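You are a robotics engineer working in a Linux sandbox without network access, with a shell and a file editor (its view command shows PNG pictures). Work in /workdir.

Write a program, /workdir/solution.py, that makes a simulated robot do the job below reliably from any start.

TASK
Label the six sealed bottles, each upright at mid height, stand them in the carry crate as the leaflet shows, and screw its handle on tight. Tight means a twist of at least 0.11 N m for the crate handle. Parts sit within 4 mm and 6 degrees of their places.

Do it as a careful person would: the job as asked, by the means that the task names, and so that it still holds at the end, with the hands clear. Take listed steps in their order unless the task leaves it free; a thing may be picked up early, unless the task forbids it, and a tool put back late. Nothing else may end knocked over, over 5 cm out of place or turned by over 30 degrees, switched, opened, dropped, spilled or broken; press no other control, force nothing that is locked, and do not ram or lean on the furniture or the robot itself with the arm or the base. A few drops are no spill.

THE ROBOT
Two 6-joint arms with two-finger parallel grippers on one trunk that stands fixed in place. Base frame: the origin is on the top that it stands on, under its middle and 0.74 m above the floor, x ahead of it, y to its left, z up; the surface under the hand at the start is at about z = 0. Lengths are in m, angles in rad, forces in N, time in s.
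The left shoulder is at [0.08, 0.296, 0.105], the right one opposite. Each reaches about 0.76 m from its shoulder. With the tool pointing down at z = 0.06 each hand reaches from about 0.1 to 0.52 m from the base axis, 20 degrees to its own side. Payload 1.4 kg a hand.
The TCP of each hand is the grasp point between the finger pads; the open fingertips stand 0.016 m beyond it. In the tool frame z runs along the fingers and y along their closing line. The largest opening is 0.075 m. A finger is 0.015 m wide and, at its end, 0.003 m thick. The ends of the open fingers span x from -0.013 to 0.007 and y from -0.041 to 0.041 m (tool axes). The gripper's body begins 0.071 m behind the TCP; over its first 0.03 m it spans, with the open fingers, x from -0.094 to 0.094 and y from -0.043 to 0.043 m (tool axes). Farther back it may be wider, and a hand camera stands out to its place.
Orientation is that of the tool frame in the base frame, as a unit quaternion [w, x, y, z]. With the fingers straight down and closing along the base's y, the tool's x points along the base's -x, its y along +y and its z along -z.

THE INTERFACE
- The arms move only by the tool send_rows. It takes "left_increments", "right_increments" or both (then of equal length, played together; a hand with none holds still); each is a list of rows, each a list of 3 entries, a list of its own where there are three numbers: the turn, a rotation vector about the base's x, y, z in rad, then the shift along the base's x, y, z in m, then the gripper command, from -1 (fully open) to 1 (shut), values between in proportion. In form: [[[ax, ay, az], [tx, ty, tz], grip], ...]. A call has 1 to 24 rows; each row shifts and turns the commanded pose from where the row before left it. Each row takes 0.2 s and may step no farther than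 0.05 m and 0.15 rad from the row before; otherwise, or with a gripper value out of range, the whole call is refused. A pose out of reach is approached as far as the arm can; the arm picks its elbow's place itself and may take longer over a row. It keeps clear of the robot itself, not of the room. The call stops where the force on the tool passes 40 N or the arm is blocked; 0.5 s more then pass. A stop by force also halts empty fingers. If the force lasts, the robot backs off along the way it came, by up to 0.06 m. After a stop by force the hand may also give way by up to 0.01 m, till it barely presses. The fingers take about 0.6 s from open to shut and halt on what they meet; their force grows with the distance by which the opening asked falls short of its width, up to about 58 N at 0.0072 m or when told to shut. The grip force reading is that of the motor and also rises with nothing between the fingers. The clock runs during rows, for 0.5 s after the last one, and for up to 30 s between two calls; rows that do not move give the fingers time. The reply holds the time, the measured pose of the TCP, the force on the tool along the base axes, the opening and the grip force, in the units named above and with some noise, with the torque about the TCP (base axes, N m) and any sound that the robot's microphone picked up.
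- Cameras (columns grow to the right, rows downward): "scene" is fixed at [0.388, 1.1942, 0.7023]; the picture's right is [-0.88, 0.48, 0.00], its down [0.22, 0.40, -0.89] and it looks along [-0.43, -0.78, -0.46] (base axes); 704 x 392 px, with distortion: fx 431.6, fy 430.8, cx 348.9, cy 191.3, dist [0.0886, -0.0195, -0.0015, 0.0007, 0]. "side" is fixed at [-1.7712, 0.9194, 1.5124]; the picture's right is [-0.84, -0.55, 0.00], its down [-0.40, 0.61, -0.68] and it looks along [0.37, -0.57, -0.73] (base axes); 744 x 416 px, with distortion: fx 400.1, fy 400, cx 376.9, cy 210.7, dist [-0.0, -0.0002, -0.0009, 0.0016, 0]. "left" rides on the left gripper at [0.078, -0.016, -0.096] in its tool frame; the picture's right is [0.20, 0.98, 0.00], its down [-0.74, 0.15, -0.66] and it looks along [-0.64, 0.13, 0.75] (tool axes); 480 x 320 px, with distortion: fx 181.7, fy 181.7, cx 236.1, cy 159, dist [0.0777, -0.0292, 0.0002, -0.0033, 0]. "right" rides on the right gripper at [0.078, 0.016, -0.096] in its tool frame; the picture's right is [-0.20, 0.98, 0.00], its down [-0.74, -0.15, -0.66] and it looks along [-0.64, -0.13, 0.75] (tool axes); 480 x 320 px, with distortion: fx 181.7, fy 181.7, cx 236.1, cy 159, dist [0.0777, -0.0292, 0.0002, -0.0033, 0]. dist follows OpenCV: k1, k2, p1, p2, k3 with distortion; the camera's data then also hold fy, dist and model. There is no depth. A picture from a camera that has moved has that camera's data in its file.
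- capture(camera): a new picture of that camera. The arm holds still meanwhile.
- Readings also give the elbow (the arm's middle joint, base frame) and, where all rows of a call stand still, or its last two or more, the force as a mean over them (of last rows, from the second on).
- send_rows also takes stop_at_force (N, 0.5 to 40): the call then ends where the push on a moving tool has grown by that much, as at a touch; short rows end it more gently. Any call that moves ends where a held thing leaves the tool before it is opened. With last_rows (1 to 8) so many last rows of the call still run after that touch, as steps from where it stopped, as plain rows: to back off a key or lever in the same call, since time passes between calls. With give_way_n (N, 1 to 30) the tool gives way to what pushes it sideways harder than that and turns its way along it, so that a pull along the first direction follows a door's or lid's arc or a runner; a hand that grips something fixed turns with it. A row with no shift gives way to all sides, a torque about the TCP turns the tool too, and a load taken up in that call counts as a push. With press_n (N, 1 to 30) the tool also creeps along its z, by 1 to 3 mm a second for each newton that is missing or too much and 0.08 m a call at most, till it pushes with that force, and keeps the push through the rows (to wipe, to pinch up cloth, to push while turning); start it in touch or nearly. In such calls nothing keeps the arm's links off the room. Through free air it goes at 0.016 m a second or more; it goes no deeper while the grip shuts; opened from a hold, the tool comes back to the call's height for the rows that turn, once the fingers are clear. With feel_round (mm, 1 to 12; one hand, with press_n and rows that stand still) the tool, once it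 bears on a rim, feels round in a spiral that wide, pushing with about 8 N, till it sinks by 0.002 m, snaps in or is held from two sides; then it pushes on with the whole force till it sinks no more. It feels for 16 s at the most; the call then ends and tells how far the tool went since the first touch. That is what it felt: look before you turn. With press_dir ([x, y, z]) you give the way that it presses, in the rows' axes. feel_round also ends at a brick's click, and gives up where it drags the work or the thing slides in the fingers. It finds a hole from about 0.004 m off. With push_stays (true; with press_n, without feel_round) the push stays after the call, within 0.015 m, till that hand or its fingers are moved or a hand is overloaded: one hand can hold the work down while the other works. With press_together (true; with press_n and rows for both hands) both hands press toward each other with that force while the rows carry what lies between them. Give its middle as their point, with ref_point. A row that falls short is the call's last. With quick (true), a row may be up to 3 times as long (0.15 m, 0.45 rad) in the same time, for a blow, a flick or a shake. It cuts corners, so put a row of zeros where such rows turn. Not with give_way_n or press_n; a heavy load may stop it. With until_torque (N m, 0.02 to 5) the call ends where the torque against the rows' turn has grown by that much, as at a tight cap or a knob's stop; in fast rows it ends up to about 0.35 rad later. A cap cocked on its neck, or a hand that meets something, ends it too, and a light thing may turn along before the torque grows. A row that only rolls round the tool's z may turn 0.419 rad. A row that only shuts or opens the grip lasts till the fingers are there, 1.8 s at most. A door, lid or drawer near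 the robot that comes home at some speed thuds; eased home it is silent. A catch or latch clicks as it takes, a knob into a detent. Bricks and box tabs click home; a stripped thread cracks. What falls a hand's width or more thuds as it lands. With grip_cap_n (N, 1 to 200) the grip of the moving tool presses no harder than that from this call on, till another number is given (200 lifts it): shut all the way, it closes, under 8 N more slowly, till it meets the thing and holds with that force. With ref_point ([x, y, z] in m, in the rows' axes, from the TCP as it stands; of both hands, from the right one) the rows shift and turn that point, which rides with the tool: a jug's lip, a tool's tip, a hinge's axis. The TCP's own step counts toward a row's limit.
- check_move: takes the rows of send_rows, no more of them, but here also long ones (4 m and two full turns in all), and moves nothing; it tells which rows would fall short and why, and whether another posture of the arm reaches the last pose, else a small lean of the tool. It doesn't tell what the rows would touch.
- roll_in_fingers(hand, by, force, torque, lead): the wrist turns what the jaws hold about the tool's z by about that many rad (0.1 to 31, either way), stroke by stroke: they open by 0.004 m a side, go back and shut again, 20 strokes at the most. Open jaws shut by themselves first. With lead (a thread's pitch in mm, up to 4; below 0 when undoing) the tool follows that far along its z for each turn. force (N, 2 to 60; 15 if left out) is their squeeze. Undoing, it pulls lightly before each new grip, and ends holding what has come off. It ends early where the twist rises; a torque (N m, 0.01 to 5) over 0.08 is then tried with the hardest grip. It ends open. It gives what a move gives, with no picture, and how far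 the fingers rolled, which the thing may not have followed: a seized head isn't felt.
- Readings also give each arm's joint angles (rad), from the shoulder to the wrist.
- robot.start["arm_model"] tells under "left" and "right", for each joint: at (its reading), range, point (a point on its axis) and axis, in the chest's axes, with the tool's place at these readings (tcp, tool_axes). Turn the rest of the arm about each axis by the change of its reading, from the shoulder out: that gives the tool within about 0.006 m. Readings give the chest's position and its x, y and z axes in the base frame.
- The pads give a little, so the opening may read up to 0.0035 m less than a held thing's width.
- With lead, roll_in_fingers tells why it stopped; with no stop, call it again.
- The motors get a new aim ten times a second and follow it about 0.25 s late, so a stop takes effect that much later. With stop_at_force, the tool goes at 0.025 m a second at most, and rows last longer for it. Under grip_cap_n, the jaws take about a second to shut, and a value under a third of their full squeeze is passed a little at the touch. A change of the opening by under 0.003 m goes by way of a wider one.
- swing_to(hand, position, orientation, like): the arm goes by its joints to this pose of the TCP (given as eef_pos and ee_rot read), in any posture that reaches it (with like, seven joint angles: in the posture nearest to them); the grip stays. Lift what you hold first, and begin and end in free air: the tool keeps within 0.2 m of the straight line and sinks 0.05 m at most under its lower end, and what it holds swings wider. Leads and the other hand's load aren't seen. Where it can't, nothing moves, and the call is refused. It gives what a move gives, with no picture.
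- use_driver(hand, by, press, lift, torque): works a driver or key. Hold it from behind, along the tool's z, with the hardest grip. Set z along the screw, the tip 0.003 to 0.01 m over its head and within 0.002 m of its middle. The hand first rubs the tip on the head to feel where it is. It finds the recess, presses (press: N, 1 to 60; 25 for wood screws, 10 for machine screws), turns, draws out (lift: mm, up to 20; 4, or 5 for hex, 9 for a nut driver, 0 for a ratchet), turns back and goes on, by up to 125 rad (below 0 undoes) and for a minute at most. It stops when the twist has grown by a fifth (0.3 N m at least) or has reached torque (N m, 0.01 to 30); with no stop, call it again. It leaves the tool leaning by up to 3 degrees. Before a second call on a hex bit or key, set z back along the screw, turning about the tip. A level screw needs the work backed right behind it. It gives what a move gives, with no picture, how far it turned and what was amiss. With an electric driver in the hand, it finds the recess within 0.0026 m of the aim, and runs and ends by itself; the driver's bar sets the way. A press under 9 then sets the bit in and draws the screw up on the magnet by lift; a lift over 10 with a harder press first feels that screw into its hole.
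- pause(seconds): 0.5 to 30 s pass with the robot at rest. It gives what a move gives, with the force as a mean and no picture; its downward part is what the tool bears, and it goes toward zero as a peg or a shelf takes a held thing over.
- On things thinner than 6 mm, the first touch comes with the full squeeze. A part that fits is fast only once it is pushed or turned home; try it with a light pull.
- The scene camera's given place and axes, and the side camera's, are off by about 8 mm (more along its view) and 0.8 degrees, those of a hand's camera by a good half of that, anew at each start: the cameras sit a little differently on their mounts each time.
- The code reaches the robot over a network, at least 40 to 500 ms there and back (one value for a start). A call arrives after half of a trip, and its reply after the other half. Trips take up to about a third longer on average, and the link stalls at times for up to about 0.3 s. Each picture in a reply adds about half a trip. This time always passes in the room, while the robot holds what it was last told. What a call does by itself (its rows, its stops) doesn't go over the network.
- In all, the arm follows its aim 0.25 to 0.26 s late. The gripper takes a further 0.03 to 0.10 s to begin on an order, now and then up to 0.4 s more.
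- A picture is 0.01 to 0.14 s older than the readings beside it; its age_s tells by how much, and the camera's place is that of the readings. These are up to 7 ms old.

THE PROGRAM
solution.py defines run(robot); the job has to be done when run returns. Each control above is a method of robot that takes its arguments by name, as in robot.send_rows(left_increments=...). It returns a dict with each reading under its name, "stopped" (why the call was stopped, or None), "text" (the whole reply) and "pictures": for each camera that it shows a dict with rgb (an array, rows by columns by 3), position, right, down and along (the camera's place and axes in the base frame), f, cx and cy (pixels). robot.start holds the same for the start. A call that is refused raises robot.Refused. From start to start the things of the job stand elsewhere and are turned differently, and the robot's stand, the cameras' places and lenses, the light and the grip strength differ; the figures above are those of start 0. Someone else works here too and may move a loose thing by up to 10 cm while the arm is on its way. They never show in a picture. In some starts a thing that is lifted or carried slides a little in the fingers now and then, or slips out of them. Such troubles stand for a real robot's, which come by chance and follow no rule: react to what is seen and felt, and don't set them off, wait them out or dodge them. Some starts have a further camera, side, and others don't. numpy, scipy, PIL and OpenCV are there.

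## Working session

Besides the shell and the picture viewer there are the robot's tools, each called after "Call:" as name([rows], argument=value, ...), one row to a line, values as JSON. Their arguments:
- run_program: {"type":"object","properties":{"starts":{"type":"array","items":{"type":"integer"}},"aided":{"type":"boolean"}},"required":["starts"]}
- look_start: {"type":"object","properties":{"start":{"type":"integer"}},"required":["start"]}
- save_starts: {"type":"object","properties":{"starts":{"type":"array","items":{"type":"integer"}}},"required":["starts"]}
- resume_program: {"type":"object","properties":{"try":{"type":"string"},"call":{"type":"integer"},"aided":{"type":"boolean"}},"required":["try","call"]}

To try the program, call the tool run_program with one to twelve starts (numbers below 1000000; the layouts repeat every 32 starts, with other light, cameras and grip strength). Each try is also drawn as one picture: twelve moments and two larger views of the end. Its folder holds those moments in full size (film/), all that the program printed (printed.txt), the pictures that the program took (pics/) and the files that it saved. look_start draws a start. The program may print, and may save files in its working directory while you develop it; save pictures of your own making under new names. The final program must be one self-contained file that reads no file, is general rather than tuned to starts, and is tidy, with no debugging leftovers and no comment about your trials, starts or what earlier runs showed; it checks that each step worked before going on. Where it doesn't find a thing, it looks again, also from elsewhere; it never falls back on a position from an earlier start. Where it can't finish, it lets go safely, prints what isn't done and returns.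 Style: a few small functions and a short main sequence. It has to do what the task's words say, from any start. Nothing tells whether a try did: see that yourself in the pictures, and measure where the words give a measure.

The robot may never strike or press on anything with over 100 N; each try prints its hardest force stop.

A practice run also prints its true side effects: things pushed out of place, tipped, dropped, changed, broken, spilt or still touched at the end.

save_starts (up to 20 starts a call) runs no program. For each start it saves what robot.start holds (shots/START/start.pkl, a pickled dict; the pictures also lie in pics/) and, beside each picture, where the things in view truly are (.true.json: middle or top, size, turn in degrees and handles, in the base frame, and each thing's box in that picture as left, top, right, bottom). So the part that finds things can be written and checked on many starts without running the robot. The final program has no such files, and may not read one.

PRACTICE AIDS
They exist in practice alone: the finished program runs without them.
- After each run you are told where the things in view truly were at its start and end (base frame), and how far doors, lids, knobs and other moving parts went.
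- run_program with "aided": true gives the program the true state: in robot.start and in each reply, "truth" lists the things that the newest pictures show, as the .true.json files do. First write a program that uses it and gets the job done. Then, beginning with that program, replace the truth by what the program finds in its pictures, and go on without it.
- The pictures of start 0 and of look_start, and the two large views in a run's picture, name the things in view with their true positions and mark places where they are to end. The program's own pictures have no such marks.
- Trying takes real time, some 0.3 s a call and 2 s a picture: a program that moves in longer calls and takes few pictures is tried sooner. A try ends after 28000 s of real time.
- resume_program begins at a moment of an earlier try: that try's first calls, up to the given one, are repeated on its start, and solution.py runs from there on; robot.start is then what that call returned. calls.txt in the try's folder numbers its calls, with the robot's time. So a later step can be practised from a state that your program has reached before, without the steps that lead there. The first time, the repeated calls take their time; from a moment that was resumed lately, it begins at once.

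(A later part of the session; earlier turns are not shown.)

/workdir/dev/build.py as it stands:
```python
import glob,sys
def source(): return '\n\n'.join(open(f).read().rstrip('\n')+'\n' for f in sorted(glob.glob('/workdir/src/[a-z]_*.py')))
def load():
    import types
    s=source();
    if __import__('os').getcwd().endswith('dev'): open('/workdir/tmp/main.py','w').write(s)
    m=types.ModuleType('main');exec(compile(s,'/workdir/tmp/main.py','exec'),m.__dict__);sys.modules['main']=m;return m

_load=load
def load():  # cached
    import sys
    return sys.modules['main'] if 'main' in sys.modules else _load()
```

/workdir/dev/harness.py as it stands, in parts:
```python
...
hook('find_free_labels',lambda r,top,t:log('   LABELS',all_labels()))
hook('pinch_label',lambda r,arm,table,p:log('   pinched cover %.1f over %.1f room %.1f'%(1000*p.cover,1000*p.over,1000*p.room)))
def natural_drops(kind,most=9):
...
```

```bash
cd /workdir; sed -i 's/1000\*p.room/1000*getattr(p,"room",0)/' dev/harness.py; for s in 96004 96014; do echo == $s; grep -v "share\|views 19\|fit label views\|settle\|offsets" runs/048_start$s/log.txt | cut -c1-260 | head -60; done
```

```text
== 96004
/workdir/runs/048_start96004
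[3 t5] survey
   slots 6 hints [] False
   LABELS []
   BOTTLES [] []
[42 t43] pick_up
   44 fit bottle views 1 move [ 1.  -1.   2.2] rot [0.4 0.3 0. ] hits 0.68 err [3.3 2.7] z 79.0 tilt 0 yaw 0.0/-98.0
   48 gap 31.7 > 31.7
[48 t72] lay_in_cradle r 0.31 az 50
FORCED row 2 at [262.8 539.  245.2]
   49 PRINT setback: forced drop
[49 t73] let_go
[52 t78] survey
   slots 2 hints [] False
   LABELS []
   BOTTLES [] []
[91 t116] pick_up
   93 fit bottle views 1 move [1.1 2.1 1.7] rot [-0.   0.4  0. ] hits 0.44 err [1.9 5.3] z 79.0 tilt 0 yaw 0.0/-146.0
   99 gap 31.4 > 31.4
[99 t150] lay_in_cradle r 0.25 az 71
   102 load [-1.3  2.  -5.2] [-0.7 -1.6  0. ] err [-1.2 -1.7] z 131.0 tilt 32 yaw -162.7/52.0
   102 fit cradle views 1 move [-2.  -1.6  0.4] rot [-0.   0.1  0.2] hits 0.55 err [-1.4  1.7] z 18.0 tilt 0 yaw -90.0/-90.0
[109 t175] raise_up
   111 fit bottle views 1 move [1.1 2.7 0.5] rot [-0.   0.  -1.5] hits 0.41 err [ 0.7 -1.2] z 43.0 tilt 90 yaw -91.6/-1.0
   117 gap 32.0 > 32.0
   119 load [-2.3  0.3  0.2] [ 0.  -3.7 -0. ] err [-0.7 -2.2] z 125.0 tilt 16 yaw -89.8/47.0
[119 t196] stand_down r 0.21 az 24
FORCED row 13 at [330.7 359.3 332.3]
   120 PRINT setback: forced drop
[120 t201] let_go
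[123 t205] survey
   slots 1 hints [] False
   LABELS []
   BOTTLES ['err [0.8 0.6] z 33.0 tilt 102 yaw 65.0/-17.0 t101'] [([0.228, 0.306, 0.033], 102)]
[162 t242] carry_level
   164 fit bottle views 1 move [-1.9  0.3 -0.2] rot [ 0.1 -0.1  0.2] hits 0.59 err [-1.1  0.9] z 33.0 tilt 102 yaw 65.1/-17.0
   170 gap 48.9 > 48.9
   172 fit cradle views 1 move [-0.4 -3.7 -0.2] rot [0.  0.  0.3] hits 0.38 err [ 0.5 -0. ] z 18.0 tilt 0 yaw -90.2/-91.0
   172 PRINT setback: a thing is not where it was
[172 t281] let_go
[174 t284] put_back
   176 load [-2.3 -0.1  4.7] [0.1 1.1 0. ] err [-2.1 -0.7] z 93.0 tilt 101 yaw 68.1/-19.0
[182 t299] survey
   slots 1 hints [] False
   LABELS []
   BOTTLES ['err [0.5 0.3] z 32.0 tilt 102 yaw 71.1/-9.0 t101'] [([0.231, 0.302, 0.032], 102)]
[222 t339] carry_level
   224 fit bottle views 1 move [-2.3  0.1 -0.4] rot [ 0.1 -0.   0.1] hits 0.60 err [-1.9  0.4] z 32.0 tilt 102 yaw 71.2/-9.0
   229 gap 49.1 > 49.1
   231 fit cradle views 1 move [-3.1 -4.   0.1] rot [0.  0.  1.3] hits 0.35 err [-2.5 -0.2] z 18.0 tilt 0 yaw -89.9/-91.0
   231 PRINT setback: a thing is not where it was
[231 t376] let_go
[233 t379] put_back
   235 load [-1.6  0.4 -2.3] [-0. -0.  0.] err [-1.8 -0.9] z 90.0 tilt 100 yaw 77.9/-10.0
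[242 t397] survey
   slots 1 hints [] False
   LABELS []
   BOTTLES ['err [1.  1.3] z 32.0 tilt 102 yaw 71.1/-8.0 t101'] [([0.231, 0.302, 0.032], 102)]
[282 t437] carry_level
   284 fit bottle views 1 move [-1.1 -0.6  0. ] rot [-0.   0.   0.2] hits 0.58 err [-0.2  0.7] z 32.0 tilt 102 yaw 71.3/-8.0
== 96014
/workdir/runs/048_start96014
[3 t5] survey
   slots 6 hints [] False
   LABELS []
   BOTTLES [] []
[42 t40] pick_up
   44 fit bottle views 1 move [-0.8  2.5  1.3] rot [0.1 0.5 0. ] hits 0.48 err [1.  7.4] z 79.0 tilt 0 yaw 0.0/134.0
   48 gap 31.8 > 31.8
[48 t68] lay_in_cradle r 0.29 az 70
FORCED row 8 at [248.4 509.3 343. ]
   49 PRINT setback: forced drop
[49 t71] let_go
[52 t75] survey
   slots 2 hints [] False
   LABELS []
   BOTTLES ['err [-0.9  2.2] z 28.0 tilt 97 yaw 45.4/-95.0 t96'] [([0.153, 0.374, 0.028], 97)]
[91 t111] pick_up
   93 fit bottle views 1 move [-0.5  0.2 -0.1] rot [ 0.3  0.1 -0. ] hits 0.58 err [2.3 2.4] z 79.0 tilt 0 yaw 0.0/-159.0
   99 gap 31.8 > 31.8
[99 t145] stand_down r 0.32 az 46
   100 STOP stopped in row 11 (left hand): the held thing left the tool; the commanded pose is now the measured one 
   100 PRINT setback: stopped in row 11 (left hand): the held thing left the tool; the commanded pose is now the measured one
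[100 t148] let_go
[103 t152] survey
   slots 2 hints [] False
   LABELS []
   BOTTLES ['err [-2.5  2.8] z 28.0 tilt 97 yaw -134.8/-94.0 t90', 'err [0.3 5.5] z 25.0 tilt 90 yaw -146.4/124.0 t90'] [([0.154, 0.374, 0.028], 97), ([0.142, 0.608, 0.025], 90)]
[142 t188] carry_level
   144 fit bottle views 1 move [-0.3 -1.5  1.3] rot [ 0.  -0.  -0.7] hits 0.40 err [-2.8  1.3] z 28.0 tilt 97 yaw 44.5/-94.0
   145 STOP out of reach 
   145 PRINT setback: out of reach
[145 t212] let_go
[148 t216] survey
   slots 2 hints [] False
   LABELS []
   BOTTLES ['err [0.1 5.8] z 25.0 tilt 90 yaw -146.6/124.0 t90', 'err [-2.  3.] z 28.0 tilt 97 yaw -134.5/-94.0 t90'] [([0.154, 0.374, 0.028], 97), ([0.142, 0.608, 0.025], 90)]
[188 t254] carry_level
   190 fit bottle views 1 move [-1.5 -2.2  0.9] rot [ 0.  -0.  -0.7] hits 0.34 err [-3.5 -0.2] z 28.0 tilt 97 yaw 44.7/-94.0
   191 STOP out of reach 
   191 PRINT setback: out of reach
[191 t277] let_go
[194 t281] survey
   slots 2 hints [] False
   LABELS []
   BOTTLES ['err [1.  7.1] z 25.0 tilt 90 yaw -146.7/124.0 t90', 'err [0.4 4.8] z 28.0 tilt 96 yaw -134.7/-94.0 t90'] [([0.155, 0.375, 0.028], 96), ([0.142, 0.608, 0.025], 90)]
[234 t319] carry_level
   236 fit bottle views 1 move [-6.4 -6.9  1.3] rot [ 0.1 -0.1 -0.8] hits 0.48 err [-6.  -2.1] z 28.0 tilt 96 yaw 44.5/-94.0
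   237 STOP out of reach 
   237 PRINT setback: out of reach
[237 t342] let_go
[240 t346] survey
   slots 2 hints [] False
   LABELS []
   BOTTLES ['err [1. 6.] z 25.0 tilt 90 yaw -146.8/124.0 t90', 'err [-2.9  1.4] z 28.0 tilt 96 yaw -134.7/-94.0 t90'] [([0.155, 0.375, 0.028], 96), ([0.142, 0.608, 0.025], 90)]
[280 t384] carry_level
   282 fit bottle views 1 move [-1.6 -0.9  1.2] rot [ 0.  -0.  -0.9] hits 0.40 err [-4.6  0.5] z 28.0 tilt 96 yaw 44.5/-94.0
   283 STOP out of reach 
   283 PRINT setback: out of reach
```

```bash
cd /workdir; cat src/f_survey.py src/g_bottles.py
```

```text
# ------------------------------------------------------------------ survey

OUTLOOKS = ([(a, 0.17, 32, 70) for a in (-65, -40, -10, 20, 50, 80)]
            + [(a, 0.17, 32, 0) for a in (75, 50, 25, -5, -35, -60)]
            + [(a, 0.17, 32, -70) for a in (-65, -35, -5, 25, 50)] + [(a, 0.27, 24, -95) for a in (-30, -60)])

# For each shape: the least share of its edges that must be found, its hue and the least share of that.
LOOKS = {CRADLE: (0.22, "wood", 0.4), CRATE: (0.35, "white", 0), HANDLE: (0.12, "red", 0.25), RACK: (0.15, "dark", 0.08)}


class Table:
    """What the robot knows of the things on the table. A labelled bottle's x axis goes through its label."""

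    def __init__(self):
        self.crate = self.rack = self.cradle = self.handle = self.stand = self.bare = self.bench = self.emblem = None
        self.bottles, self.slots, self.strays, self.hints = [], list(SLOTS), [], []
        self.shoved = self.stalls = self.misses = 0
        self.unpressed = self.mounted = False

    @property
    def tight(self):
        """Two strokes in a row on the handle have stalled."""
        return self.stalls >= 2

    @property
    def lost(self):
        """How many labels are not accounted for."""
        return max(0, 6 - sum(b.labelled for b in self.bottles) - len(self.slots) - len(self.strays) - self.unpressed)

    def things(self, *without):
        things = [t for t in [self.crate, self.rack, self.cradle, self.handle, self.stand] + self.bottles + self.strays
                  if t is not None and t not in without]
        return things + [Thing(LABEL, self.rack.pose @ slot) for slot in self.slots if self.rack in things]

    def cell_of(self, bottle):
        misses = [np.linalg.norm((self.crate.pose @ cell)[:2, 3] - bottle.middle[:2]) for cell in CELLS]
        return int(np.argmin(misses)) if bottle.upright and min(misses) < 0.025 else None

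    def loose(self):
        return [b for b in self.bottles if self.cell_of(b) is None]

    def crated(self):
        """The bottles in the crate, each with its cell."""
        return {b: CELLS[self.cell_of(b)] for b in self.bottles if self.cell_of(b) is not None}

    def bare_round(self, points):
        """How far the table's top reaches round points without an end or a leaflet."""
        return sample(self.bare, (points[..., :2] - GRID[0, 0]) / CELL)

    def cradled(self, bottle):
        pose = inv(self.cradle.pose) @ bottle.pose
        return pose[0, 2] > 0.97 and (abs(apply(pose, BOTTLE.middle) - [0.02, 0, 0.043]) < [0.03, 0.012, 0.012]).all()

    def on_cradle(self):
        """The bottles that take up room which one in the cradle needs."""
        return [b for b in self.loose() if overlap(lying_in(self.cradle), b, 0.028)]


def park_right_arm(robot):
    arm = Arm(robot, "right")
    arm.rise(0.24)
    arm.follow([arm.joints(shift(0, -2 * BASE[1]) @ tool_pose(polar(-30 * DEG, 0.22, 0.32), -30 * DEG, 42 * DEG))])


def look_round(arm, things, skew):
    """Pictures of the whole table from above the bottles."""
    views = []
    for angle, radius, pitch, roll in OUTLOOKS:
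        angle = (angle + skew) * DEG
        arm.travel(arm.eased(tool_pose(polar(angle, radius, 0.24), angle, pitch * DEG, roll * DEG)), things)
        if not views:
            arm.open(OPEN)
        views.append(arm.look())
    return views


def past_foot(view, poses, steps):
    """For poses of the handle, points some mm from its foot, on the side where its shaft ends in a picture."""
    feet, axes = poses[..., None, :3, 3], poses[..., None, :3, 2]
    return feet + MM * np.array(steps)[:, None] * unit(np.cross(axes, np.cross(view.eye - feet, axes)))


def best_pose(views, thing, parts, poses, odds, others, pardon=0.0):
    """The number of the pose that some pictures support best; the colours of a bottle or a handle count as well."""
    support = sum(edge_support(view, parts, poses, others, pardon) for view in views) / len(views)
    if thing.shape is BOTTLE:
        support += 0.15 * (1 + bottle_evidence(views, [view.clear for view in views], thing.colour, poses))
    if thing.shape is HANDLE:
        at = views[0].project(past_foot(views[0], poses, (0, 4, 9, 12)))
        support += 0.04 * (sample(views[0].clear, at) * sample(views[0].hues["red"], at)) @ [0.3, 0.3, -1, -1]
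    return np.argmax(support * odds)


def true_lie(view, pose):
    """Correct a lying bottle's pose by the top edge of its filling.

    That edge shows the place along the axis best. In the cradle it lies well short if the bottom has sunk off its rest.
    """
    eye = apply(inv(pose), view.eye)
    spins, heights = np.meshgrid(heading(eye) + np.arange(-35, 36, 5) * DEG, FILLED + np.arange(-12, 12.1, 0.25) * MM)
    points = apply(pose, np.dstack([0.0235 * np.cos(spins), 0.0235 * np.sin(spins), heights]))
    blue = np.log(sample(view.smooth, view.project(points))[..., 2] + 10)
    rise = np.median(blue[6:] - blue[:-6], 1)
    error = heights[3 + rise.argmax(), 0] - FILLED if rise.max() > 0.25 and 0.035 < eye[2] < FILLED else 0.0
    slant = -error / MM * 1.2 * DEG * (error < -0.0025 and 0.035 < pose[2, 3] < 0.05 and abs(pose[2, 2]) < 0.1)
    cap_up = twist(np.r_[0, 0, 0, slant * np.cross(pose[:3, 2], [0, 0, 1])])
    return about(apply(pose, BOTTLE.middle), cap_up) @ pose @ shift(z=error)


def fit_thing(views, thing, others, parts=None):
    """The small move that brings a thing onto its images, and the share of its edges that are there.

    One close view takes the thing's distance from its height; two give both.
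    """
    parts, start = parts or [(thing.shape, np.eye(4))], np.zeros(6)
    if len(views) <= 2:
        moves = lattice((-20, 20, 2), (-20, 20, 2), (-12, 12, 3))
        poses = np.tile(thing.pose, (len(moves), 1, 1))
        poses[:, :3, 3] += moves * MM
        start[:3] = MM * moves[best_pose(views, thing, parts, poses, 1 - ((moves / [63, 63, 35]) ** 2).sum(1), others)]
    spin = 1e-5 if thing.shape is BOTTLE and thing.upright else 0.08
    pose, hits = fit_edges(views, parts, lambda x: about(thing.middle, twist(x)) @ thing.pose, start,
                           [0.01, 0.01, 0.005 if len(views) == 2 else 0.0015, 0.008, 0.008, spin], (4, 3, 2, 2, 1.5, 1.5), others)
    if thing.shape is BOTTLE and not thing.upright and len(views) == 1:
        pose = true_lie(views[0], pose)
    return pose @ inv(thing.pose), hits


def level_part(move, point):
    """The part of a move that keeps a thing flat on the table."""
    return about(point, on_table(*(apply(move, point) - point)[:2], heading(move[:3, 0])))


def find_thing(top, shape, guesses, before, others, contents=(), height=0.0):
    """Fit a shape at each guessed pose; the best one counts. What was seen from close by is sought near its place."""
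    known = before is not None and before.confirmed
    poses = [pose @ shift(z=height) for pose in guesses(top, before.place if known else None)]
    if before is not None and shape is CRATE:
        poses = [pose if pose[:3, 0] @ before.pose[:3, 0] > 0 else pose @ turn(2, np.pi) for pose in poses]
    rated = []
    for k, pose in enumerate([before.pose] + poses if known else poses):
        thing = Thing(shape, pose)
        move, hits = fit_thing(top.views, thing, others, [(shape, np.eye(4)), *contents])
        thing.pose, thing.confirmed = level_part(move, thing.middle) @ pose, known
        rated.append((hits * (1.2 if k == 0 else 1), thing))
    return max(rated, key=lambda pair: pair[0])[1]


def find_label(views, bottle, others, move=np.eye(4)):
    """Turn a bottle's x axis to its label. Gives the label's height on it, or None if none is in view."""
    spins, heights = np.meshgrid(np.arange(0, 360, 2) * DEG, np.arange(25, 126) * MM)
    outward = np.c_[np.cos(spins).ravel(), np.sin(spins).ravel(), np.zeros(spins.size)]
    points = apply(move @ bottle.pose, 0.0252 * outward + np.outer(heights, [0, 0, 1]))
    outward, total, count = outward @ (move @ bottle.pose)[:3, :3].T, 0.0, 0.3
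    for view in views:
        _, saturation, value = cv2.cvtColor(sample(view.smooth, view.project(points))[None], cv2.COLOR_RGB2HSV)[0].T
        seen = view.shows(points, others) * np.clip(5 * (unit(view.eye - points) * outward).sum(1) - 1, 0, 1)
        total, count = total + seen * np.clip(np.minimum((0.2 - saturation) / 0.08, (value - 50) / 30), -1, 1), count + seen
    unrolled = np.tile((total / count).reshape(spins.shape).astype(np.float32), 3)
    paper, margin = (cv2.blur(unrolled, size)[:, 180:360] for size in ((49, 41), (59, 51)))
    score = (paper - 0.75 * margin) * (abs(heights - LABEL_HEIGHT) < 0.02)
    best = np.clip(score - 0.96 * score.max(), 0, None)
    if score.max() < 0.25:
        return None
    bottle.pose, bottle.spin_known = bottle.pose @ turn(2, np.angle((best * np.exp(1j * spins)).sum())), True
    return (best * heights).sum() / best.sum()


def find_bar(views, handle):
    """Turn a standing handle to where its bar is reddest."""
    bar = patch((-26, 26), (-4, 4)) + [0, 0, BAR]
    handle.pose = max((handle.pose @ turn(2, yaw) for yaw in HALF_TURN),
                      key=lambda pose: sum(share(view, "red", apply(pose, bar)) for view in views))


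def recognise(views, table, bottles, before):
    """Carry over what was known of the bottles to those seen now: first where they stayed, then by labels in view, then by distance."""
    for new in bottles:
        if any(old.labelled and old.colour == new.colour for old in before):
            find_label(views, new, table.things(new))

    def cost(pair):
        distance = np.linalg.norm(pair[0].middle - pair[1].middle)
        return distance - 2 * (distance < 0.015) - (pair[0].spin_known and pair[1].labelled)

    pairs = sorted(((new, old) for new, old in product(bottles, before) if new.colour == old.colour), key=cost)
    while pairs:
        new, old = pairs[0]
        if old.spin_known and not new.spin_known and cost(pairs[0]) < -1.5 and new.upright and old.upright:
            new.pose, new.spin_known = on_table(*new.place[:2], heading(old.pose[:3, 0])), True
        new.labelled, new.spin_known = old.labelled, new.spin_known and old.labelled
        pairs = [pair for pair in pairs if pair[0] is not new and pair[1] is not old]


def find_free_labels(top, table):
    """The labels not yet stuck are on the rack, or have fallen: on the bottle in the cradle, back on the rack, or lower."""
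    paper = top.hue("white", 0.045, (-8, 8), (-8, 8))
    table.slots = [slot for slot in table.slots if at_place(paper, table.rack.pose @ slot) > 0.62 or table.emblem is None]
    table.strays, table.hints, table.unpressed = [], [], False
    table.unpressed = table.lost > 0 and any(
        table.cradled(b) and not b.labelled and find_label(top.views, b, table.things(b)) for b in table.bottles)
    paper = top.hue("white", 0.043, (-12, 12), (-16, 16), heading(table.rack.pose[:3, 0]))
    for slot in sorted(RAIL_PLACES, key=lambda slot: -at_place(paper, table.rack.pose @ slot)):
        if table.lost and at_place(paper, table.rack.pose @ slot) > 0.78 and all(abs(slot - s).max() > 0.04 for s in table.slots):
            table.slots.append(slot)
    if table.lost or table.unpressed:
        table.hints = stray_guesses(Overhead(top.views, table.things()), (table.rack.place + table.cradle.place) / 2)


def rest_pose(views, table, bottle):
    """How a bottle that doesn't stand lies: level on the table or in the cradle, or slanting on something."""
    others, axis = table.things(bottle), bottle.pose[:3, 2]
    way = np.r_[bottle.middle, heading(axis), np.arccos(axis[2])]
    bred = best_leaning(Overhead(views, [b for b in others if b.shape is BOTTLE]), bottle.colour, way[None])[1]
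    fits = (fit_edges(views, [(BOTTLE, np.eye(4))], lambda x: about(start.middle, twist(x)) @ start.pose, np.zeros(6),
                      [0.01] * 3 + [0.1] * 3, (5, 4, 3, 2, 1.5, 1.5), others) for start in (bottle, bred))
    fitted = Thing(BOTTLE, max(fits, key=lambda pair: pair[1])[0])
    level = lying_at(fitted.middle, heading(fitted.pose[:3, 2]))
    if table.cradled(fitted):
        return shift(z=0.018) @ level
    return level if fitted.middle[2] < 0.032 and abs(fitted.pose[2, 2]) < 0.1 else fitted.pose


def find_all(views, table):
    """Find everything in the views. Bottles that were in the crate stay there, wherever it is."""
    top, cells, before = Overhead(views), table.crated(), table.loose()
    table.crate = find_thing(top, CRATE, crate_guesses, table.crate, [], [(BOTTLE, cell) for cell in cells.values()])
    for bottle, cell in cells.items():
        bottle.pose = table.crate.pose @ cell
    likely = [b.pose for b in before] + ([lying_in(table.cradle).pose] if table.cradle else [])
    loose = find_bottles(top, list(cells), likely)
    if len(loose) + len(cells) < 6:
        raise Setback("a bottle is out of sight")
    table.bottles = bottles = loose + list(cells)
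    table.cradle = find_thing(top, CRADLE, cradle_guesses, table.cradle, bottles)
    table.rack = find_thing(top, RACK, rack_guesses, table.rack, bottles)
    if table.rack.pose[0, 0] > 0:
        table.rack.pose = table.rack.pose @ turn(2, np.pi)
    if table.mounted:
        table.handle = Thing(HANDLE, shift(*table.crate.place[:2], table.handle.place[2]))
        find_bar(views, table.handle)
    else:
        table.handle = find_thing(top, HANDLE, handle_guesses, table.handle, bottles, height=0.01)
        table.stand = Thing(STAND, on_table(*table.handle.place[:2]))
    for bottle in loose:
        if not bottle.upright:
            bottle.pose = rest_pose(views, table, bottle)
        move, _ = fit_thing(views, bottle, table.things(bottle))
        bottle.pose = level_part(move, bottle.middle) @ bottle.pose
    recognise(views, table, loose, before)
    find_free_labels(top, table)
    bare = top.level(0.0)["table"] > 0.2
    for bottle in bottles:
        bare |= bottle.distance(np.dstack([GRID, np.full(bare.shape, 0.025)])) < 0.02
    table.bare = cv2.distanceTransform(cv2.medianBlur(bare.astype(np.uint8), 5), cv2.DIST_L2, 5) * CELL


def survey(arm, table, skew):
    """Look at the whole table and find everything anew."""
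    views = look_round(arm, table.things(), skew)
    arm.gain = white_balance(views)
    arm.offsets, arm.mount = calibrate(views)
    arm.base = base_error(arm.offsets)
    find_all(views, table)


def in_hand(arm, view):
    """What the hand holds, in the base frame."""
    return [] if arm.load is None else [Thing(arm.load.shape, view.tool @ arm.load.pose)]


def is_there(view, thing, pose, hits, others):
    """Whether the share of edges found, and the colours at a pose, are those of a thing."""
    core = apply(pose, thing.shape.bulk[0].core())
    if thing.shape is BOTTLE:
        mask = unhidden(view, [o for o in others if o.shape is BOTTLE and o.hides(core, view.eye).any()])
        return hits > (0.2 if thing.upright else 0.27) and bottle_evidence([view], [mask], thing.colour, pose[None])[0] > 0
    least_hits, hue, least_share = LOOKS[thing.shape]
    return hits > least_hits and share(view, hue, core, others) >= least_share and share(view, "table", core, others) < 0.2


def locate(arm, view, thing, others, parts=None, more=()):
    """Find a thing near its place in a close picture, or more. Gives the move that brings planned poses along."""
    others = others + in_hand(arm, view)
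    move, hits = fit_thing([view, *more], thing, others, parts)
    if not is_there(view, thing, move @ thing.pose, hits, others):
        raise Setback("a thing is not where it was")
    thing.pose, thing.confirmed = level_part(move, thing.middle) @ thing.pose, True
    return move


def check_load(arm, view, swing=15):
    """Measure how the held thing sits in the fingers; it may have slid, or swung by some degrees about their closing line.

    Gives the move, in tool axes, that makes up for it.
    """
    load, before = arm.load, arm.load.pose
    shape, start, spans = load.shape, np.zeros(6), (8, 5, 3, 2, 1.5)
    if shape is BOTTLE:
        facing_eye = turn(2, heading(apply(inv(view.tool @ before), view.eye)))
        shape = Shape(shape.solids, shape.bulk, [carried(facing_eye, CLOSE_EDGES)], shape.soft)
    parts = [(shape, np.eye(4))]
    if shape is not LABEL:
        slips = lattice((-12, 14, 2), (-6, 24, 2), (-swing, swing, 1.5))
        moves = np.insert(slips, [1, 2, 3], 0, 1) * [MM, 0, MM, 0, DEG, 0]
        poses = view.tool @ np.array([twist(move) for move in moves]) @ before
        odds = 1 - ((slips / [40, 70, 2.7 * swing]) ** 2).sum(1)
        start = moves[best_pose([view], load.thing, parts, poses, odds, [], 0.8 * (load.shape is BOTTLE))]
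        spans = spans[2:]
    pose, _ = fit_edges([view], parts, lambda x: view.tool @ twist(start + x) @ before, np.zeros(6),
                        [0.002, 0.0005, 0.0015, 0.008, 0.04, 1e-5], spans)
    load.pose = inv(view.tool) @ pose
    return before @ inv(load.pose)
# ----------------------------------------------------------------- bottles

WIDE, BODY_GAP, LOOSE, CAP_GAP = 0.066, 0.0485, 0.046, 0.032
FIRM, LIGHT = 60, 10
HANG = 11 * DEG
LEVEL_PITCHES = np.array([5, -5, 15, -12, 25]) * DEG
ASIDE = np.array([0, 20, -20, 40, -40, 60, -60, 80, -80, 100, -100]) * DEG


def as_load(thing, grip, pose=None):
    """A thing as the tool will hold it: its pose in tool axes."""
    return Plan(thing=thing, shape=thing.shape, pose=inv(grip) @ (thing.pose if pose is None else pose))


def pick_plan(arm, bottle, grip, pitch=None):
    """The way to a standing bottle's cap and up with it; backward, it sets a bottle down."""
    ready, lifted, load = arm.eased(grip @ shift(z=-0.045)), arm.eased(shift(z=0.02) @ grip), as_load(bottle, grip)
    return Plan(act=pick_up, bottle=bottle, ready=ready, grip=grip, lifted=lifted, load=load, pitch=pitch,
                legs=[([ready, grip], WIDE, None), ([lifted], CAP_GAP, load)])


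def pick_plans(arm, bottle, pitches, turns=ASIDE):
    cap = bottle.point(z=CAP_HEIGHT)
    return (pick_plan(arm, bottle, tool_pose(cap, bearing(cap) + aside, pitch * DEG), pitch)
            for pitch in pitches for aside in turns)


def go_to(arm, table, pose, gap=None, *without):
    """Travel to a pose and take a picture there. The fingers take their opening on the way."""
    if gap is not None:
        arm.jaws, arm.gap = 1 - 2 * gap / OPEN, max(gap, arm.gap)
    arm.travel(pose, table.things(*without))
    return arm.look()


def pick_up(arm, table, plan):
    bottle = plan.bottle
    view = go_to(arm, table, plan.ready, WIDE)
    move = locate(arm, view, bottle, table.things(bottle))
    arm.settle(move @ plan.grip)
    arm.take(plan.load, CAP_GAP, FIRM, [arm.eased(move @ plan.lifted)])


def raise_plan(arm, bottle, way, first, last):
    """Lift a lying bottle by its cap, so that it swings down between the fingers.

    The hand faces the way the cap points (1) or against it (-1); its pitch goes from first to last.
    In the second case it grips higher, or the bottle's shoulder would catch on the fingertips.
    """
    yaw, tilt, height = heading(bottle.pose[:3, 2]), np.arccos(bottle.pose[2, 2]), CAP_HEIGHT + 0.003 * (way < 0)
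    cap, facing_yaw = bottle.point(z=height), yaw if way > 0 else yaw + np.pi
    first -= way * max(0, tilt - np.pi / 2) / 2
    grip = tool_pose([*cap[:2], max(cap[2] + 0.001, 0.025)], facing_yaw, first)
    arc = [apply(shift(*bottle.place) @ turn(2, yaw) @ turn(1, angle), [0, 0, height])
           for angle in np.interp(np.arange(1, 7), [0, 4.4], [tilt, min(tilt, 38 * DEG)])]
    lift = 0.04 if abs(bottle.pose[2, 2]) < 0.1 else max(0.04, 0.215 - arc[-1][2])
    path = [arm.eased(tool_pose(point + [0, 0, up], facing_yaw, pitch))
            for point, up, pitch in zip(arc, (0.005,) * 4 + (lift / 2, lift), np.linspace(first, last, 6))]
    hanging = about(cap, turn(2, yaw) @ turn(1, HANG - tilt) @ turn(2, -yaw)) @ bottle.pose
    load = as_load(bottle, tool_pose(cap, facing_yaw, last), hanging)
    ready = arm.eased(shift(z=0.055) @ grip)
    return Plan(act=raise_up, bottle=bottle, ready=ready, grip=grip, path=path, load=load,
                legs=[([ready, grip], LOOSE + 0.008, None), (path, CAP_GAP, None), (path[-1:], CAP_GAP, load)])


def raise_plans(arm, bottle, ways=SIGNS):
    pitches = {1: [(10, 5), (10, 10), (0, 5), (20, 15), (0, -2), (25, 25), (-10, -5)], -1: [(22, 26), (32, 32), (15, 20)]}
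    return (raise_plan(arm, bottle, way, first * DEG, last * DEG) for way in ways for first, last in pitches[way])


def raise_up(arm, table, plan):
    bottle = plan.bottle
    view = go_to(arm, table, plan.ready, LOOSE + 0.008)
    move = locate(arm, view, bottle, table.things(bottle, table.cradle))
    arm.settle(move @ plan.grip)
    arm.take(plan.load, CAP_GAP, LIGHT, [arm.eased(level_part(move, bottle.middle) @ T) for T in plan.path], 0.01)
    arm.squeeze(FIRM)
    check_load(arm, arm.look(), 33)


def lying_in(cradle):
    return Thing(BOTTLE, cradle.pose @ shift(-0.063, 0, 0.043) @ turn(1, np.pi / 2))


def body_grip(bottle, way, pitch, height=0.062):
    forward = way * bottle.pose[:3, 2]
    return tool_pose(bottle.point(z=height) + [0, 0, 0.002], heading(forward), pitch + np.arcsin(forward[2]))


def carry_plan(arm, bottle, goal, way, pitch):
    """Take a lying bottle round its body and lay it down level, where the goal lies."""
    grip, place = body_grip(bottle, way, pitch), body_grip(goal, way, pitch, 0.066)
    ready, hover, load = arm.eased(shift(z=0.06) @ grip), arm.eased(shift(z=0.05) @ place), as_load(bottle, grip)
    return Plan(act=carry_level, bottle=bottle, goal=goal, ready=ready, grip=grip, hover=hover, place=place, load=load,
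                legs=[([ready, grip], OPEN, None), ([ready, hover], BODY_GAP, load), ([place], 0.064, None)])


def carry_level(arm, table, plan):
    bottle, move = plan.bottle, np.eye(4)
    view = go_to(arm, table, plan.ready, OPEN)
    seen = locate(arm, view, bottle, table.things(bottle))
    arm.settle(seen @ plan.grip)
    arm.take(plan.load, BODY_GAP, 35, [seen @ shift(z=0.012) @ plan.grip, seen @ plan.ready])
    view = go_to(arm, table, plan.hover, None, bottle)
    if table.cradled(plan.goal):
        move = locate(arm, view, table.cradle, table.things(bottle, table.cradle))
    arm.settle(move @ shift(z=0.012) @ plan.place, 0.002)
    arm.glide(move @ shift(z=-0.005) @ plan.place, step=0.004)
    bottle.pose, bottle.spin_known = level_part(move, plan.goal.middle) @ plan.goal.pose, False
    arm.open(0.064)
    arm.glide(move @ plan.hover, step=0.012)


def turning_plans(arm, table, bottle, avoid):
    """Ways to lay a lying bottle on a free spot, turned so that it can be raised from there."""
    spots, others = free_spots(arm, table, [bottle], avoid)[:40], table.things(bottle)
    for way, pitch in product(SIGNS, LEVEL_PITCHES):
        if room_for(arm, carry_plan(arm, bottle, bottle, way, pitch).legs, others) > 0.001:
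            for spot, aside in product(spots, (0, 45, -45, 90, -90)):
                goal = Thing(BOTTLE, lying_at(spot, bearing(spot) + aside * DEG))
                if min(table.bare_round(goal.point(z=z)) for z in (0.02, 0.14)) > 0.04:
                    plan = carry_plan(arm, bottle, goal, way, pitch)
                    plan.legs += [([plan.place], BODY_GAP, plan.load)] + next(raise_plans(arm, goal)).legs
                    yield plan


def free_spots(arm, table, without, avoid=()):
    """Places where a bottle can stand once some things are gone, the roomy ones out of the hand's way first."""
    spots = np.array([polar(angle, radius, 0) for radius in np.arange(0.18, 0.47, 0.02)
                      for angle in np.arange(-80 * DEG, 110 * DEG, 0.02 / radius)])
    room = np.min([np.minimum(t.distance(spots + [0, 0, 0.005]), t.distance(spots + [0, 0, 0.03]))
                   for t in table.things(*without) + [TRUNK, PEDESTAL]], 0) - 0.025
    way = np.ones(len(spots))
    for ball in swept(arm, avoid):
        if ball[2] - ball[3] < 0.17:
            way = np.minimum(way, np.linalg.norm(spots[:, :2] - ball[:2], axis=1) - ball[3] - 0.025)
    radius = np.linalg.norm(spots[:, :2] - BASE, axis=1)
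    cost = (3 * np.maximum(0.04 - room, 0) + 3 * np.maximum(0.04 - way, 0) + np.maximum(abs(radius - 0.25) - 0.04, 0)
            + np.maximum(0.17 - np.linalg.norm(spots - table.crate.place, axis=1), 0) + 0.1 * np.minimum(room, 0.1))
    fits = (room > 0.018) & (way > 0.012) & (table.bare_round(spots) > 0.055)
    return spots[fits][np.argsort(cost[fits])]


def stand_plans(arm, table, bottle, avoid):
    """Ways to stand the held bottle on the table, turned so that it can be taken straight to the crate."""
    upright = inv(arm.load.pose)
    spots = free_spots(arm, table, [bottle], avoid)
    for patient in (True, False):
        for spot in spots[:60] if patient else spots:
            def plan_for(aside):
                stood = Thing(BOTTLE, on_table(*spot[:2], bearing(spot) + aside - facing(upright)), bottle.colour)
                if bottle.spin_known:
                    regrip = wrap(grip_yaw(table, stood) - bearing(spot))
                    return max(abs(aside), abs(regrip)), stood, regrip
                return abs(aside - (ASIDE.max() if bottle.labelled else 0)), stood, 0.0

            for _, stood, regrip in sorted(map(plan_for, ASIDE), key=lambda p: p[0])[:3 if patient else None]:
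                plan = pick_plan(arm, stood, stood.pose @ upright)
                if patient:
                    plan.legs += next(pick_plans(arm, stood, [CRATE_PITCH], [np.clip(regrip, -1.6, 1.6)])).legs
                yield plan


def stand_down(arm, table, bottle, avoid=()):
    """Stand the held bottle on a free spot, out of the way of the legs to avoid."""
    others = table.things(bottle)
    plan = choose(arm, stand_plans(arm, table, bottle, avoid), others)
    if plan is None:
        raise Setback("no room to stand a bottle")
    check_load(arm, go_to(arm, table, plan.lifted, None, bottle))
    grip = arm.eased(plan.bottle.pose @ inv(arm.load.pose), plan.bottle.place, 8 * DEG)
    arm.settle(arm.eased(shift(z=0.008) @ grip), 0.003)
    arm.glide(shift(z=-0.005) @ grip, step=0.004)
    bottle.pose = plan.bottle.pose
    arm.open(WIDE)
    arm.glide(plan.ready, step=0.012)
    view = arm.look()
    move = locate(arm, view, bottle, others)
    if bottle.labelled:
        find_label([view], bottle, others, move @ inv(level_part(move, plan.bottle.middle)))
        if not bottle.spin_known:
            raise Setback("a label is out of sight")


def set_down_if_slid(arm, table, view):
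    """Measure the held bottle. If too little of its cap is left between the fingers, stand it down and tell so."""
    check_load(arm, view)
    slid = inv(arm.load.pose)[2, 3] > CAP_HEIGHT + 0.009
    if slid:
        stand_down(arm, table, arm.load.thing)
    return slid


def fetch_plans(arm, table, bottle, ways=SIGNS):
    """All ways to take a bottle from where it is."""
    if bottle.upright:
        yield from pick_plans(arm, bottle, (20, 30, 40, 48, 55))
        return
    if all(b is bottle for b in table.on_cradle()):
        yield from (carry_plan(arm, bottle, lying_in(table.cradle), *grip) for grip in product(SIGNS, LEVEL_PITCHES))
    yield from raise_plans(arm, bottle, ways)


def move_bottle(arm, table, bottles, avoid=(), least=0.001):
    """Put one of some bottles somewhere else. Tells whether one could be got at."""
    for bottle in bottles:
        others = table.things(bottle)
        plan = choose(arm, fetch_plans(arm, table, bottle, [1]), others, least)
        if not (plan or bottle.upright):
            plan = choose(arm, turning_plans(arm, table, bottle, avoid), others) or choose(arm, raise_plans(arm, bottle), others, least)
        if plan:
            plan.act(arm, table, plan)
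            if arm.load:
                stand_down(arm, table, bottle, avoid)
            return True
    return False


def clear_round(arm, table, bottle, avoid=()):
    """Move a bottle that is in the way of the hand that comes for another one. Tells whether it did."""
    loose = [b for b in table.loose() if b is not bottle]
    plan = choose(arm, fetch_plans(arm, table, bottle), table.things(bottle, *loose), -0.008)
    return plan is not None and move_bottle(arm, table, in_way(arm, plan.legs, loose), plan.legs + list(avoid))


def plan_with_room(arm, table, plans, without, avoid=()):
    """Choose a plan. If loose bottles are in the way of all good ones, move one aside instead and give None."""
    loose = [b for b in table.loose() if b not in without]
    fixed, plans = table.things(*without, *loose), list(plans)
    best = choose(arm, plans, fixed, -0.008)
    if best is None:
        raise Setback("a place is out of reach")
    plan = choose(arm, (p for p in plans if not in_way(arm, p.legs, loose, 0.008)), fixed, best.room - 0.004)
    return plan or (None if move_bottle(arm, table, in_way(arm, best.legs, loose), best.legs + list(avoid)) else best)
```

```bash
cd /workdir; cat src/e_motion.py; grep -n -A4 "172 fit cradle\|231 fit cradle" runs/048_start96004/log.txt | cut -c1-200
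```

```text
# ---------------------------------------------------------------- planning

ARM_BALLS = [np.array([[0, 0, z, 42] for z in (60, 120, 180, 250)]) * MM,
             np.array([[0, 0, 0, 45]] + [[-60, 0, z, 34] for z in (20, 70, 120, 170, 220)]) * MM,
             np.array([[0, 0, 0, 40], [-55, 0, 74, 40], [0, 0, 74, 37]]) * MM]
PALM_BALLS = np.array([[-44, 0, -100, 33], [-44, 0, -135, 33], [86, -17, -104, 18]]
                      + [[x, y, -78, 17] for x in (-80, -55, -30, -5) for y in (-32, 0, 32)]
                      + [[x, -12, -115, 11] for x in (0, 20, 40, 60)]) * MM
FINGER_BALLS = np.array([[4, 2, 14, 2], [-6, 2, 12, 2], [3, 3, 4, 3], [-11, 3, 2, 3], [2, 4, -9, 4], [-19, 4, -9, 4],
                         [0, 7, -24, 7], [-30, 6, -24, 6], [-2, 10, -40, 10], [-25, 10, -40, 10], [-48, 8, -42, 8],
                         [-4, 13, -56, 13], [-35, 13, -58, 13], [-75, 12, -60, 12]]) * MM
LOAD_BALLS = {BOTTLE: np.vstack([[[0, 0, z, 26] for z in (26, 45, 65, 85, 103)], np.c_[ring(19, 6, 8)[:, :3], [7] * 8]]) * MM,
              HANDLE: np.array([[0, 0, z, 8] for z in range(6, 140, 16)] + [[22, 0, 147, 10], [-22, 0, 147, 10]]) * MM,
              LABEL: np.array([[0, -16, -4, 6], [0, 16, -4, 6]]) * MM,
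              CRADLE: np.array([[-66, y, 9, 6] for y in (-27, 0, 27)]) * MM}
TRUNK = Thing(Shape([cylinder(54, (0, 45)), cylinder(40, (45, 110)), Solid((-160, 24), (-28, 28), (110, 900))]), np.eye(4))
PEDESTAL = Thing(Shape([cylinder(55, (0, 150)), slab(38, 102, (0, 6))]), shift(*BASE))
# The robot keeps its own hand out of this larger room round the pedestal.
GUARDED = Thing(Shape([cylinder(68, (0, 113)), slab(42, 106, (0, 51))]), shift(*BASE))
HAND = len(PALM_BALLS) + 2 * len(FINGER_BALLS)
SKYLINE = 0.18
HIGHWAY = ik(tool_pose(polar(0, 0.28, 0.34), 0, 42 * DEG))
SPARE = 0.06
AMPLE = 0.014


def hand_balls(gap, load=None):
    """Balls (x, y, z, radius in tool axes) that cover the hand and what it holds."""
    balls = [PALM_BALLS] + [(FINGER_BALLS + [0, gap / 2, 0, 0]) * [1, s, 1, 1] for s in SIGNS]
    if load is not None:
        balls.append(np.c_[apply(load.pose, LOAD_BALLS[load.shape][:, :3]), LOAD_BALLS[load.shape][:, 3]])
    return np.vstack(balls)


def clearances(arm, postures, balls, things):
    """Per posture, the room round arm and hand, and the hand's height over the table."""
    sets = ARM_BALLS + [balls]
    centres = [s[:, :3] @ np.swapaxes(T[:, :3, :3], 1, 2) + T[:, None, :3, 3]
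               for s, T in zip(sets, arm.frames(postures))]
    points, radii = np.concatenate(centres, 1), np.vstack(sets)[:, 3]
    hand, low, high = centres[-1], points.min((0, 1)) - 0.16, points.max((0, 1)) + 0.16
    room = [(t.distance(points) - radii).min(1) for t in [TRUNK] + things
            if t is TRUNK or ((low < t.place) & (t.place < high))[:2].all()]
    room.append((centres[2][..., 2] - ARM_BALLS[2][:, 3]).min(1) - 0.012)
    room.append((PEDESTAL.distance(hand) - balls[:, 3]).min(1))
    room.append((GUARDED.distance(hand[:, :HAND]) - balls[:HAND, 3]).min(1))
    room.append((np.linalg.norm(hand[:, :, None] - centres[0][:, None], axis=3) - balls[:, 3:] - 0.036).min((1, 2)))
    return np.min(room, 0), (hand[..., 2] - balls[:, 3]).min(1)


def between(a, b, step=0.04):
    return np.linspace(a, b, int(abs(b - a).max() / step) + 2)


def straight(A, B, step=0.01):
    """Poses along a straight move from A to B, without A."""
    move, swing = step_between(A, B)
    n = int(max(np.linalg.norm(move) / step, np.linalg.norm(swing) / (10 * step))) + 1
    return [about(A[:3, 3], twist(t * np.r_[move, swing])) @ A for t in np.arange(1, n + 1) / n]


def leant(T, angle, point=None):
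    """A pose swung about a point, so that whatever hangs down moves away from the arm's base."""
    point = T[:3, 3] if point is None else point
    return about(point, turn(2, bearing(point)) @ turn(1, -angle) @ turn(2, -bearing(point))) @ T


def room_for(arm, legs, things):
    """The least room round legs of (poses, opening, load); below zero if one is out of reach."""
    if not all(arm.reaches(*poses) for poses, _, _ in legs):
        return -1.0
    return min(clearances(arm, [arm.joints(T) for T in poses], hand_balls(gap, load), things)[0].min()
               for poses, gap, load in legs)


def swept(arm, legs):
    """The balls (x, y, z, radius) that cover arm and hand along legs."""
    return np.vstack([np.zeros((0, 4))] + [
        np.c_[apply(T, balls[:, :3]), balls[:, 3]] for poses, gap, load in legs
        for balls, link in zip(ARM_BALLS + [hand_balls(gap, load)], arm.frames([arm.joints(P) for P in poses])) for T in link])


def in_way(arm, legs, things, room=AMPLE):
    """Those of some things that leave less than some room round legs, the worst first."""
    balls = swept(arm, legs)
    left = {thing: (thing.distance(balls[:, :3]) - balls[:, 3]).min() for thing in things}
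    return sorted((thing for thing in things if left[thing] < room), key=left.get)


def choose(arm, plans, things, least=0.004):
    """The first plan with ample room, else the roomiest that has the least room, else None."""
    best = None
    for plan in plans:
        plan.room = min(room_for(arm, plan.legs, things), AMPLE)
        if plan.room > least:
            best, least = plan, plan.room
            if least == AMPLE:
                break
    return best


def way_up(arm, start, is_free):
    """Postures from start to the height at which the arm can swing round; a random tree finds the gaps."""
    rng, paths = np.random.default_rng(0), [[start]]
    for attempt in range(500):
        path = paths[-1]
        top = HIGHWAY - arm.offsets + [min(path[-1][0], 70 * DEG), 0, 0, 0, 0, 0]
        if is_free(path[-1], top):
            return path + [top]
        paths.sort(key=lambda path: arm.tool(path[-1])[2, 3])
        for _ in range(4):
            path = paths[int(len(paths) * rng.random() ** 0.5)] if attempt > 20 else [start]
            T = shift(*rng.normal(0, 0.025, 2), rng.uniform(0, 0.05)) @ arm.tool(path[-1])
            T = about(T[:3, 3], turn(2, rng.normal(0, 0.15))) @ T
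            vias = (arm.joints(leant(T, angle)) for angle in np.arange(rng.uniform(-0.1, 0.15), 0.4, 0.04))
            via = next((q for q in vias if joint_room(q) > SPARE), None)
            if via is not None and is_free(path[-1], via):
                paths.append(path + [via])
                break
    return None


def route(arm, goal, things):
    """Joint waypoints to a goal that keep clear, and high over the table where they can."""
    start, load = arm.aim, arm.load
    ends, balls = np.array([start, goal]), hand_balls(arm.gap, load)
    hangs = load is not None and load.shape is BOTTLE and load.pose[2, 2] < -0.4
    steepest = hangs and min(0.68, (arm.tool(ends) @ load.pose)[:, 2, 2].min() - 0.03)
    end_room = np.min(clearances(arm, ends, balls, things), 0)
    far = np.linalg.norm(step_between(*fk(ends))[0]) > (0.25 if load is not None and load.shape is LABEL else 0.12)

    def is_free(a, b, floor=0.0):
        postures = between(a, b)
        room, height = clearances(arm, postures, balls, things)
        wanted = np.minimum(margin, (end_room - 0.002 + 0.04 * abs(postures[:, None] - ends).max(2)).min(1))
        upright = not hangs or (arm.tool(postures) @ load.pose)[:, 2, 2].min() > steepest
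        return upright and (np.minimum(room, height) >= wanted).all() and height.min() > floor

    for margin in (0.022, 0.013, 0.006):
        if is_free(start, goal, SKYLINE * far):
            return [goal]
        out, back = way_up(arm, start, is_free), way_up(arm, goal, is_free)
        if out and back:
            path, short = out + back[::-1], [0]
            while short[-1] < len(path) - 1:
                here = short[-1]
                short.append(next(k for k in range(len(path) - 1, here, -1) if k == here + 1 or is_free(
                    path[here], path[k], SKYLINE * (here < len(out) <= k))))
            return [path[k] for k in short[1:]]
    raise Setback("no free way")


# --------------------------------------------------------------------- arm

OPEN = 0.075
SHIVER = np.array([12, 28, -30, 22, 18, 16]) * 0.001


class Arm:
    """One arm. Postures are joint readings; poses are true ones once offsets and base hold its errors."""

    def __init__(self, robot, hand):
        self.robot, self.hand, self.side = robot, hand, SIDE[hand]
        self.offsets, self.base, self.mount, self.gain, self.load = np.zeros(6), np.eye(4), MOUNT, 1.0, None
        self.read(robot.start)
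        self.aim, self.jaws = self.q, 1 - 2 * min(self.gap, OPEN) / OPEN

    def read(self, reply):
        w, x, y, z = reply[self.hand + "_ee_rot"]
        T = shift(*reply[self.hand + "_eef_pos"]) @ twist(np.r_[0, 0, 0, Rotation.from_quat([x, y, z, w]).as_rotvec()])
        self.q, self.gap = ik(T, self.side), reply[self.hand + "_finger_gap"]
        self.grip_force = reply[self.hand + "_gripper_force"]

    def frames(self, postures):
        return [self.base @ T for T in link_frames(postures + self.offsets, self.side)]

    def tool(self, postures):
        return self.frames(postures)[-1]

    @property
    def pose(self):
        return self.tool(self.q)

    @property
    def target(self):
        return self.tool(self.aim)

    def joints(self, T):
        return ik(inv(self.base) @ T, self.side) - self.offsets

    def reaches(self, *poses):
        return all(joint_room(self.joints(T)) > SPARE for T in poses)

    def eased(self, T, point=None, most=30 * DEG):
        """The pose, leant outward as little as the joints demand."""
        leaning = (leant(T, angle, point) for angle in np.arange(0, most + 1e-6, 2 * DEG))
        return next((P for P in leaning if joint_room(self.joints(P)) > 1.3 * SPARE), leant(T, most, point))

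    def play(self, postures, **options):
        """Send one row per posture. Gives the reason if the robot stopped short."""
        postures = np.array(postures)
        if joint_room(postures).min() < min(0.005, joint_room(self.aim)):
            raise Setback("out of reach")
        for k in range(0, len(postures), 24):
            part = np.vstack([self.aim, postures[k:k + 24]])
            poses = fk(part, self.side)
            rows = [[swing.tolist(), move.tolist(), self.jaws] for move, swing in map(step_between, poses, poses[1:])]
            try:
                reply = self.robot.send_rows(**{self.hand + "_increments": rows}, **options)
            except self.robot.Refused as refusal:
                raise Setback(f"a move was refused: {refusal}")
            self.read(reply)
            self.aim = part[-1]
            if reply["stopped"] or "out of reach" in reply["text"]:
                self.aim = self.q
                return reply["stopped"] or "out of reach"
        return None

    def spaced(self, waypoints, step=0.04):
        """Postures along joint waypoints, close enough together for one row each."""
        postures, a = [], self.aim
        for b in waypoints:
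            poses = fk(np.linspace(a, b, 9), self.side)
            size = max(max(np.linalg.norm(move) / step, np.linalg.norm(swing) / min(0.135, 8 * step))
                       for move, swing in map(step_between, poses, poses[1:]))
            postures += list(np.linspace(a, b, int(8 * size) + 2)[1:])
            a = b
        return postures

    def follow(self, waypoints, step=0.04):
        stopped = self.play(self.spaced(waypoints, step))
        if stopped:
            raise Setback(stopped)

    def glide(self, *poses, step=0.02):
        """Move in straight lines through poses."""
        legs = zip((self.target,) + poses, poses)
        self.follow([self.joints(T) for A, B in legs for T in straight(A, B, step)], 1.3 * step)

    def creep(self, T):
        """Glide to a pose close by, then take up the lag that friction leaves."""
        self.glide(T, step=0.005)
        self.play([self.aim + np.clip(self.aim - self.q, -0.02, 0.02)] * 2)

    def travel(self, T, things):
        if joint_room(self.joints(T)) < 0.01:
            raise Setback("out of reach")
        self.follow(route(self, self.joints(T), things))

    def settle(self, T, within=0.0012, tries=3):
        """Come to rest exactly at a nearby pose; a dying shiver undoes the joints' friction.

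        The lag that is left is taken up for the next try, unless that has not helped: then the hand rests on something.
        """
        q, missed, lag = self.joints(T), np.inf, 0
        for _ in range(tries):
            lead = [self.joints(P) for P in straight(self.target, T, 0.015)]
            stopped = self.play(lead + [q + SHIVER * (1 - k / 10) * (-1) ** k for k in range(11)])
            miss = np.linalg.norm(step_between(self.pose, T)[0])
            if stopped or miss > 0.025:
                raise Setback(stopped or "something is in the way")
            if miss > max(0.004, 0.7 * missed):
                self.aim = self.aim + lag
                return
            missed, lag, self.aim = miss, lag + self.aim - self.q, self.q
            if miss < within and abs(self.q - q).max() < 0.01:
                return

    def sink(self, hover, depth):
        """Lower the tool gently from a pose. Tells how far it really got."""
        self.play([self.joints(shift(z=-t * depth) @ hover) + 0.15 * SHIVER * (-1) ** k
                   for k, t in enumerate(np.minimum(np.arange(1, 11) / 7, 1))] + [self.joints(shift(z=-depth) @ hover)])
        return hover[2, 3] - self.pose[2, 3]

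    def open(self, gap):
        self.jaws, self.load = 1 - 2 * min(gap / OPEN, 1), None
        self.play([self.aim] * 2)

    def squeeze(self, force):
        self.jaws = 1.0
        self.play([self.aim], grip_cap_n=force)

    def take(self, load, width, force, way, step=0.008):
        """Shut the fingers, check that they hold something of that width, and lift it along a way."""
        load.way, load.gap, load.first = [self.target, *way], self.gap, load.pose
        self.squeeze(force)
        self.play([self.aim] * 3)
        if abs(self.gap - width) > 0.004:
            raise Setback("the grip missed")
        self.load, load.width = load, self.gap
        self.glide(*way, step=step)

    def look(self):
        view = View(self.robot.capture(camera=self.hand)["pictures"][self.hand], self.gap, self.gain)
        view.place(self.tool(view.q), self.mount)
        return view

    def rise(self, height):
        """Lift the hand straight up, leaning it outward as the arm's joints demand."""
        T = self.target
        frame = shift(*T[:3, 3]) @ turn(2, heading(T[:2, 3] - BASE * [1, self.side]))
        self.follow([self.joints(shift(z=t * (height - T[2, 3])) @ frame @ turn(1, -t * 32 * DEG) @ inv(frame) @ T)
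                     for t in np.arange(1, 7) / 6])
92:   172 fit cradle views 1 move [-0.4 -3.7 -0.2] rot [0.  0.  0.3] hits 0.38 err [ 0.5 -0. ] z 18.0 tilt 0 yaw -90.2/-91.0
93-   172 PRINT setback: a thing is not where it was
94-[172 t281] let_go
95-[174 t284] put_back
96-   176 load [-2.3 -0.1  4.7] [0.1 1.1 0. ] err [-2.1 -0.7] z 93.0 tilt 101 yaw 68.1/-19.0
--
123:   231 fit cradle views 1 move [-3.1 -4.   0.1] rot [0.  0.  1.3] hits 0.35 err [-2.5 -0.2] z 18.0 tilt 0 yaw -89.9/-91.0
124-   231 PRINT setback: a thing is not where it was
125-[231 t376] let_go
126-[233 t379] put_back
127-   235 load [-1.6  0.4 -2.3] [-0. -0.  0.] err [-1.8 -0.9] z 90.0 tilt 100 yaw 77.9/-10.0
```

```bash
cd /workdir/dev; python show.py 48 96004 172 231 2>&1 | tail -3
```

```text
(no output)
```

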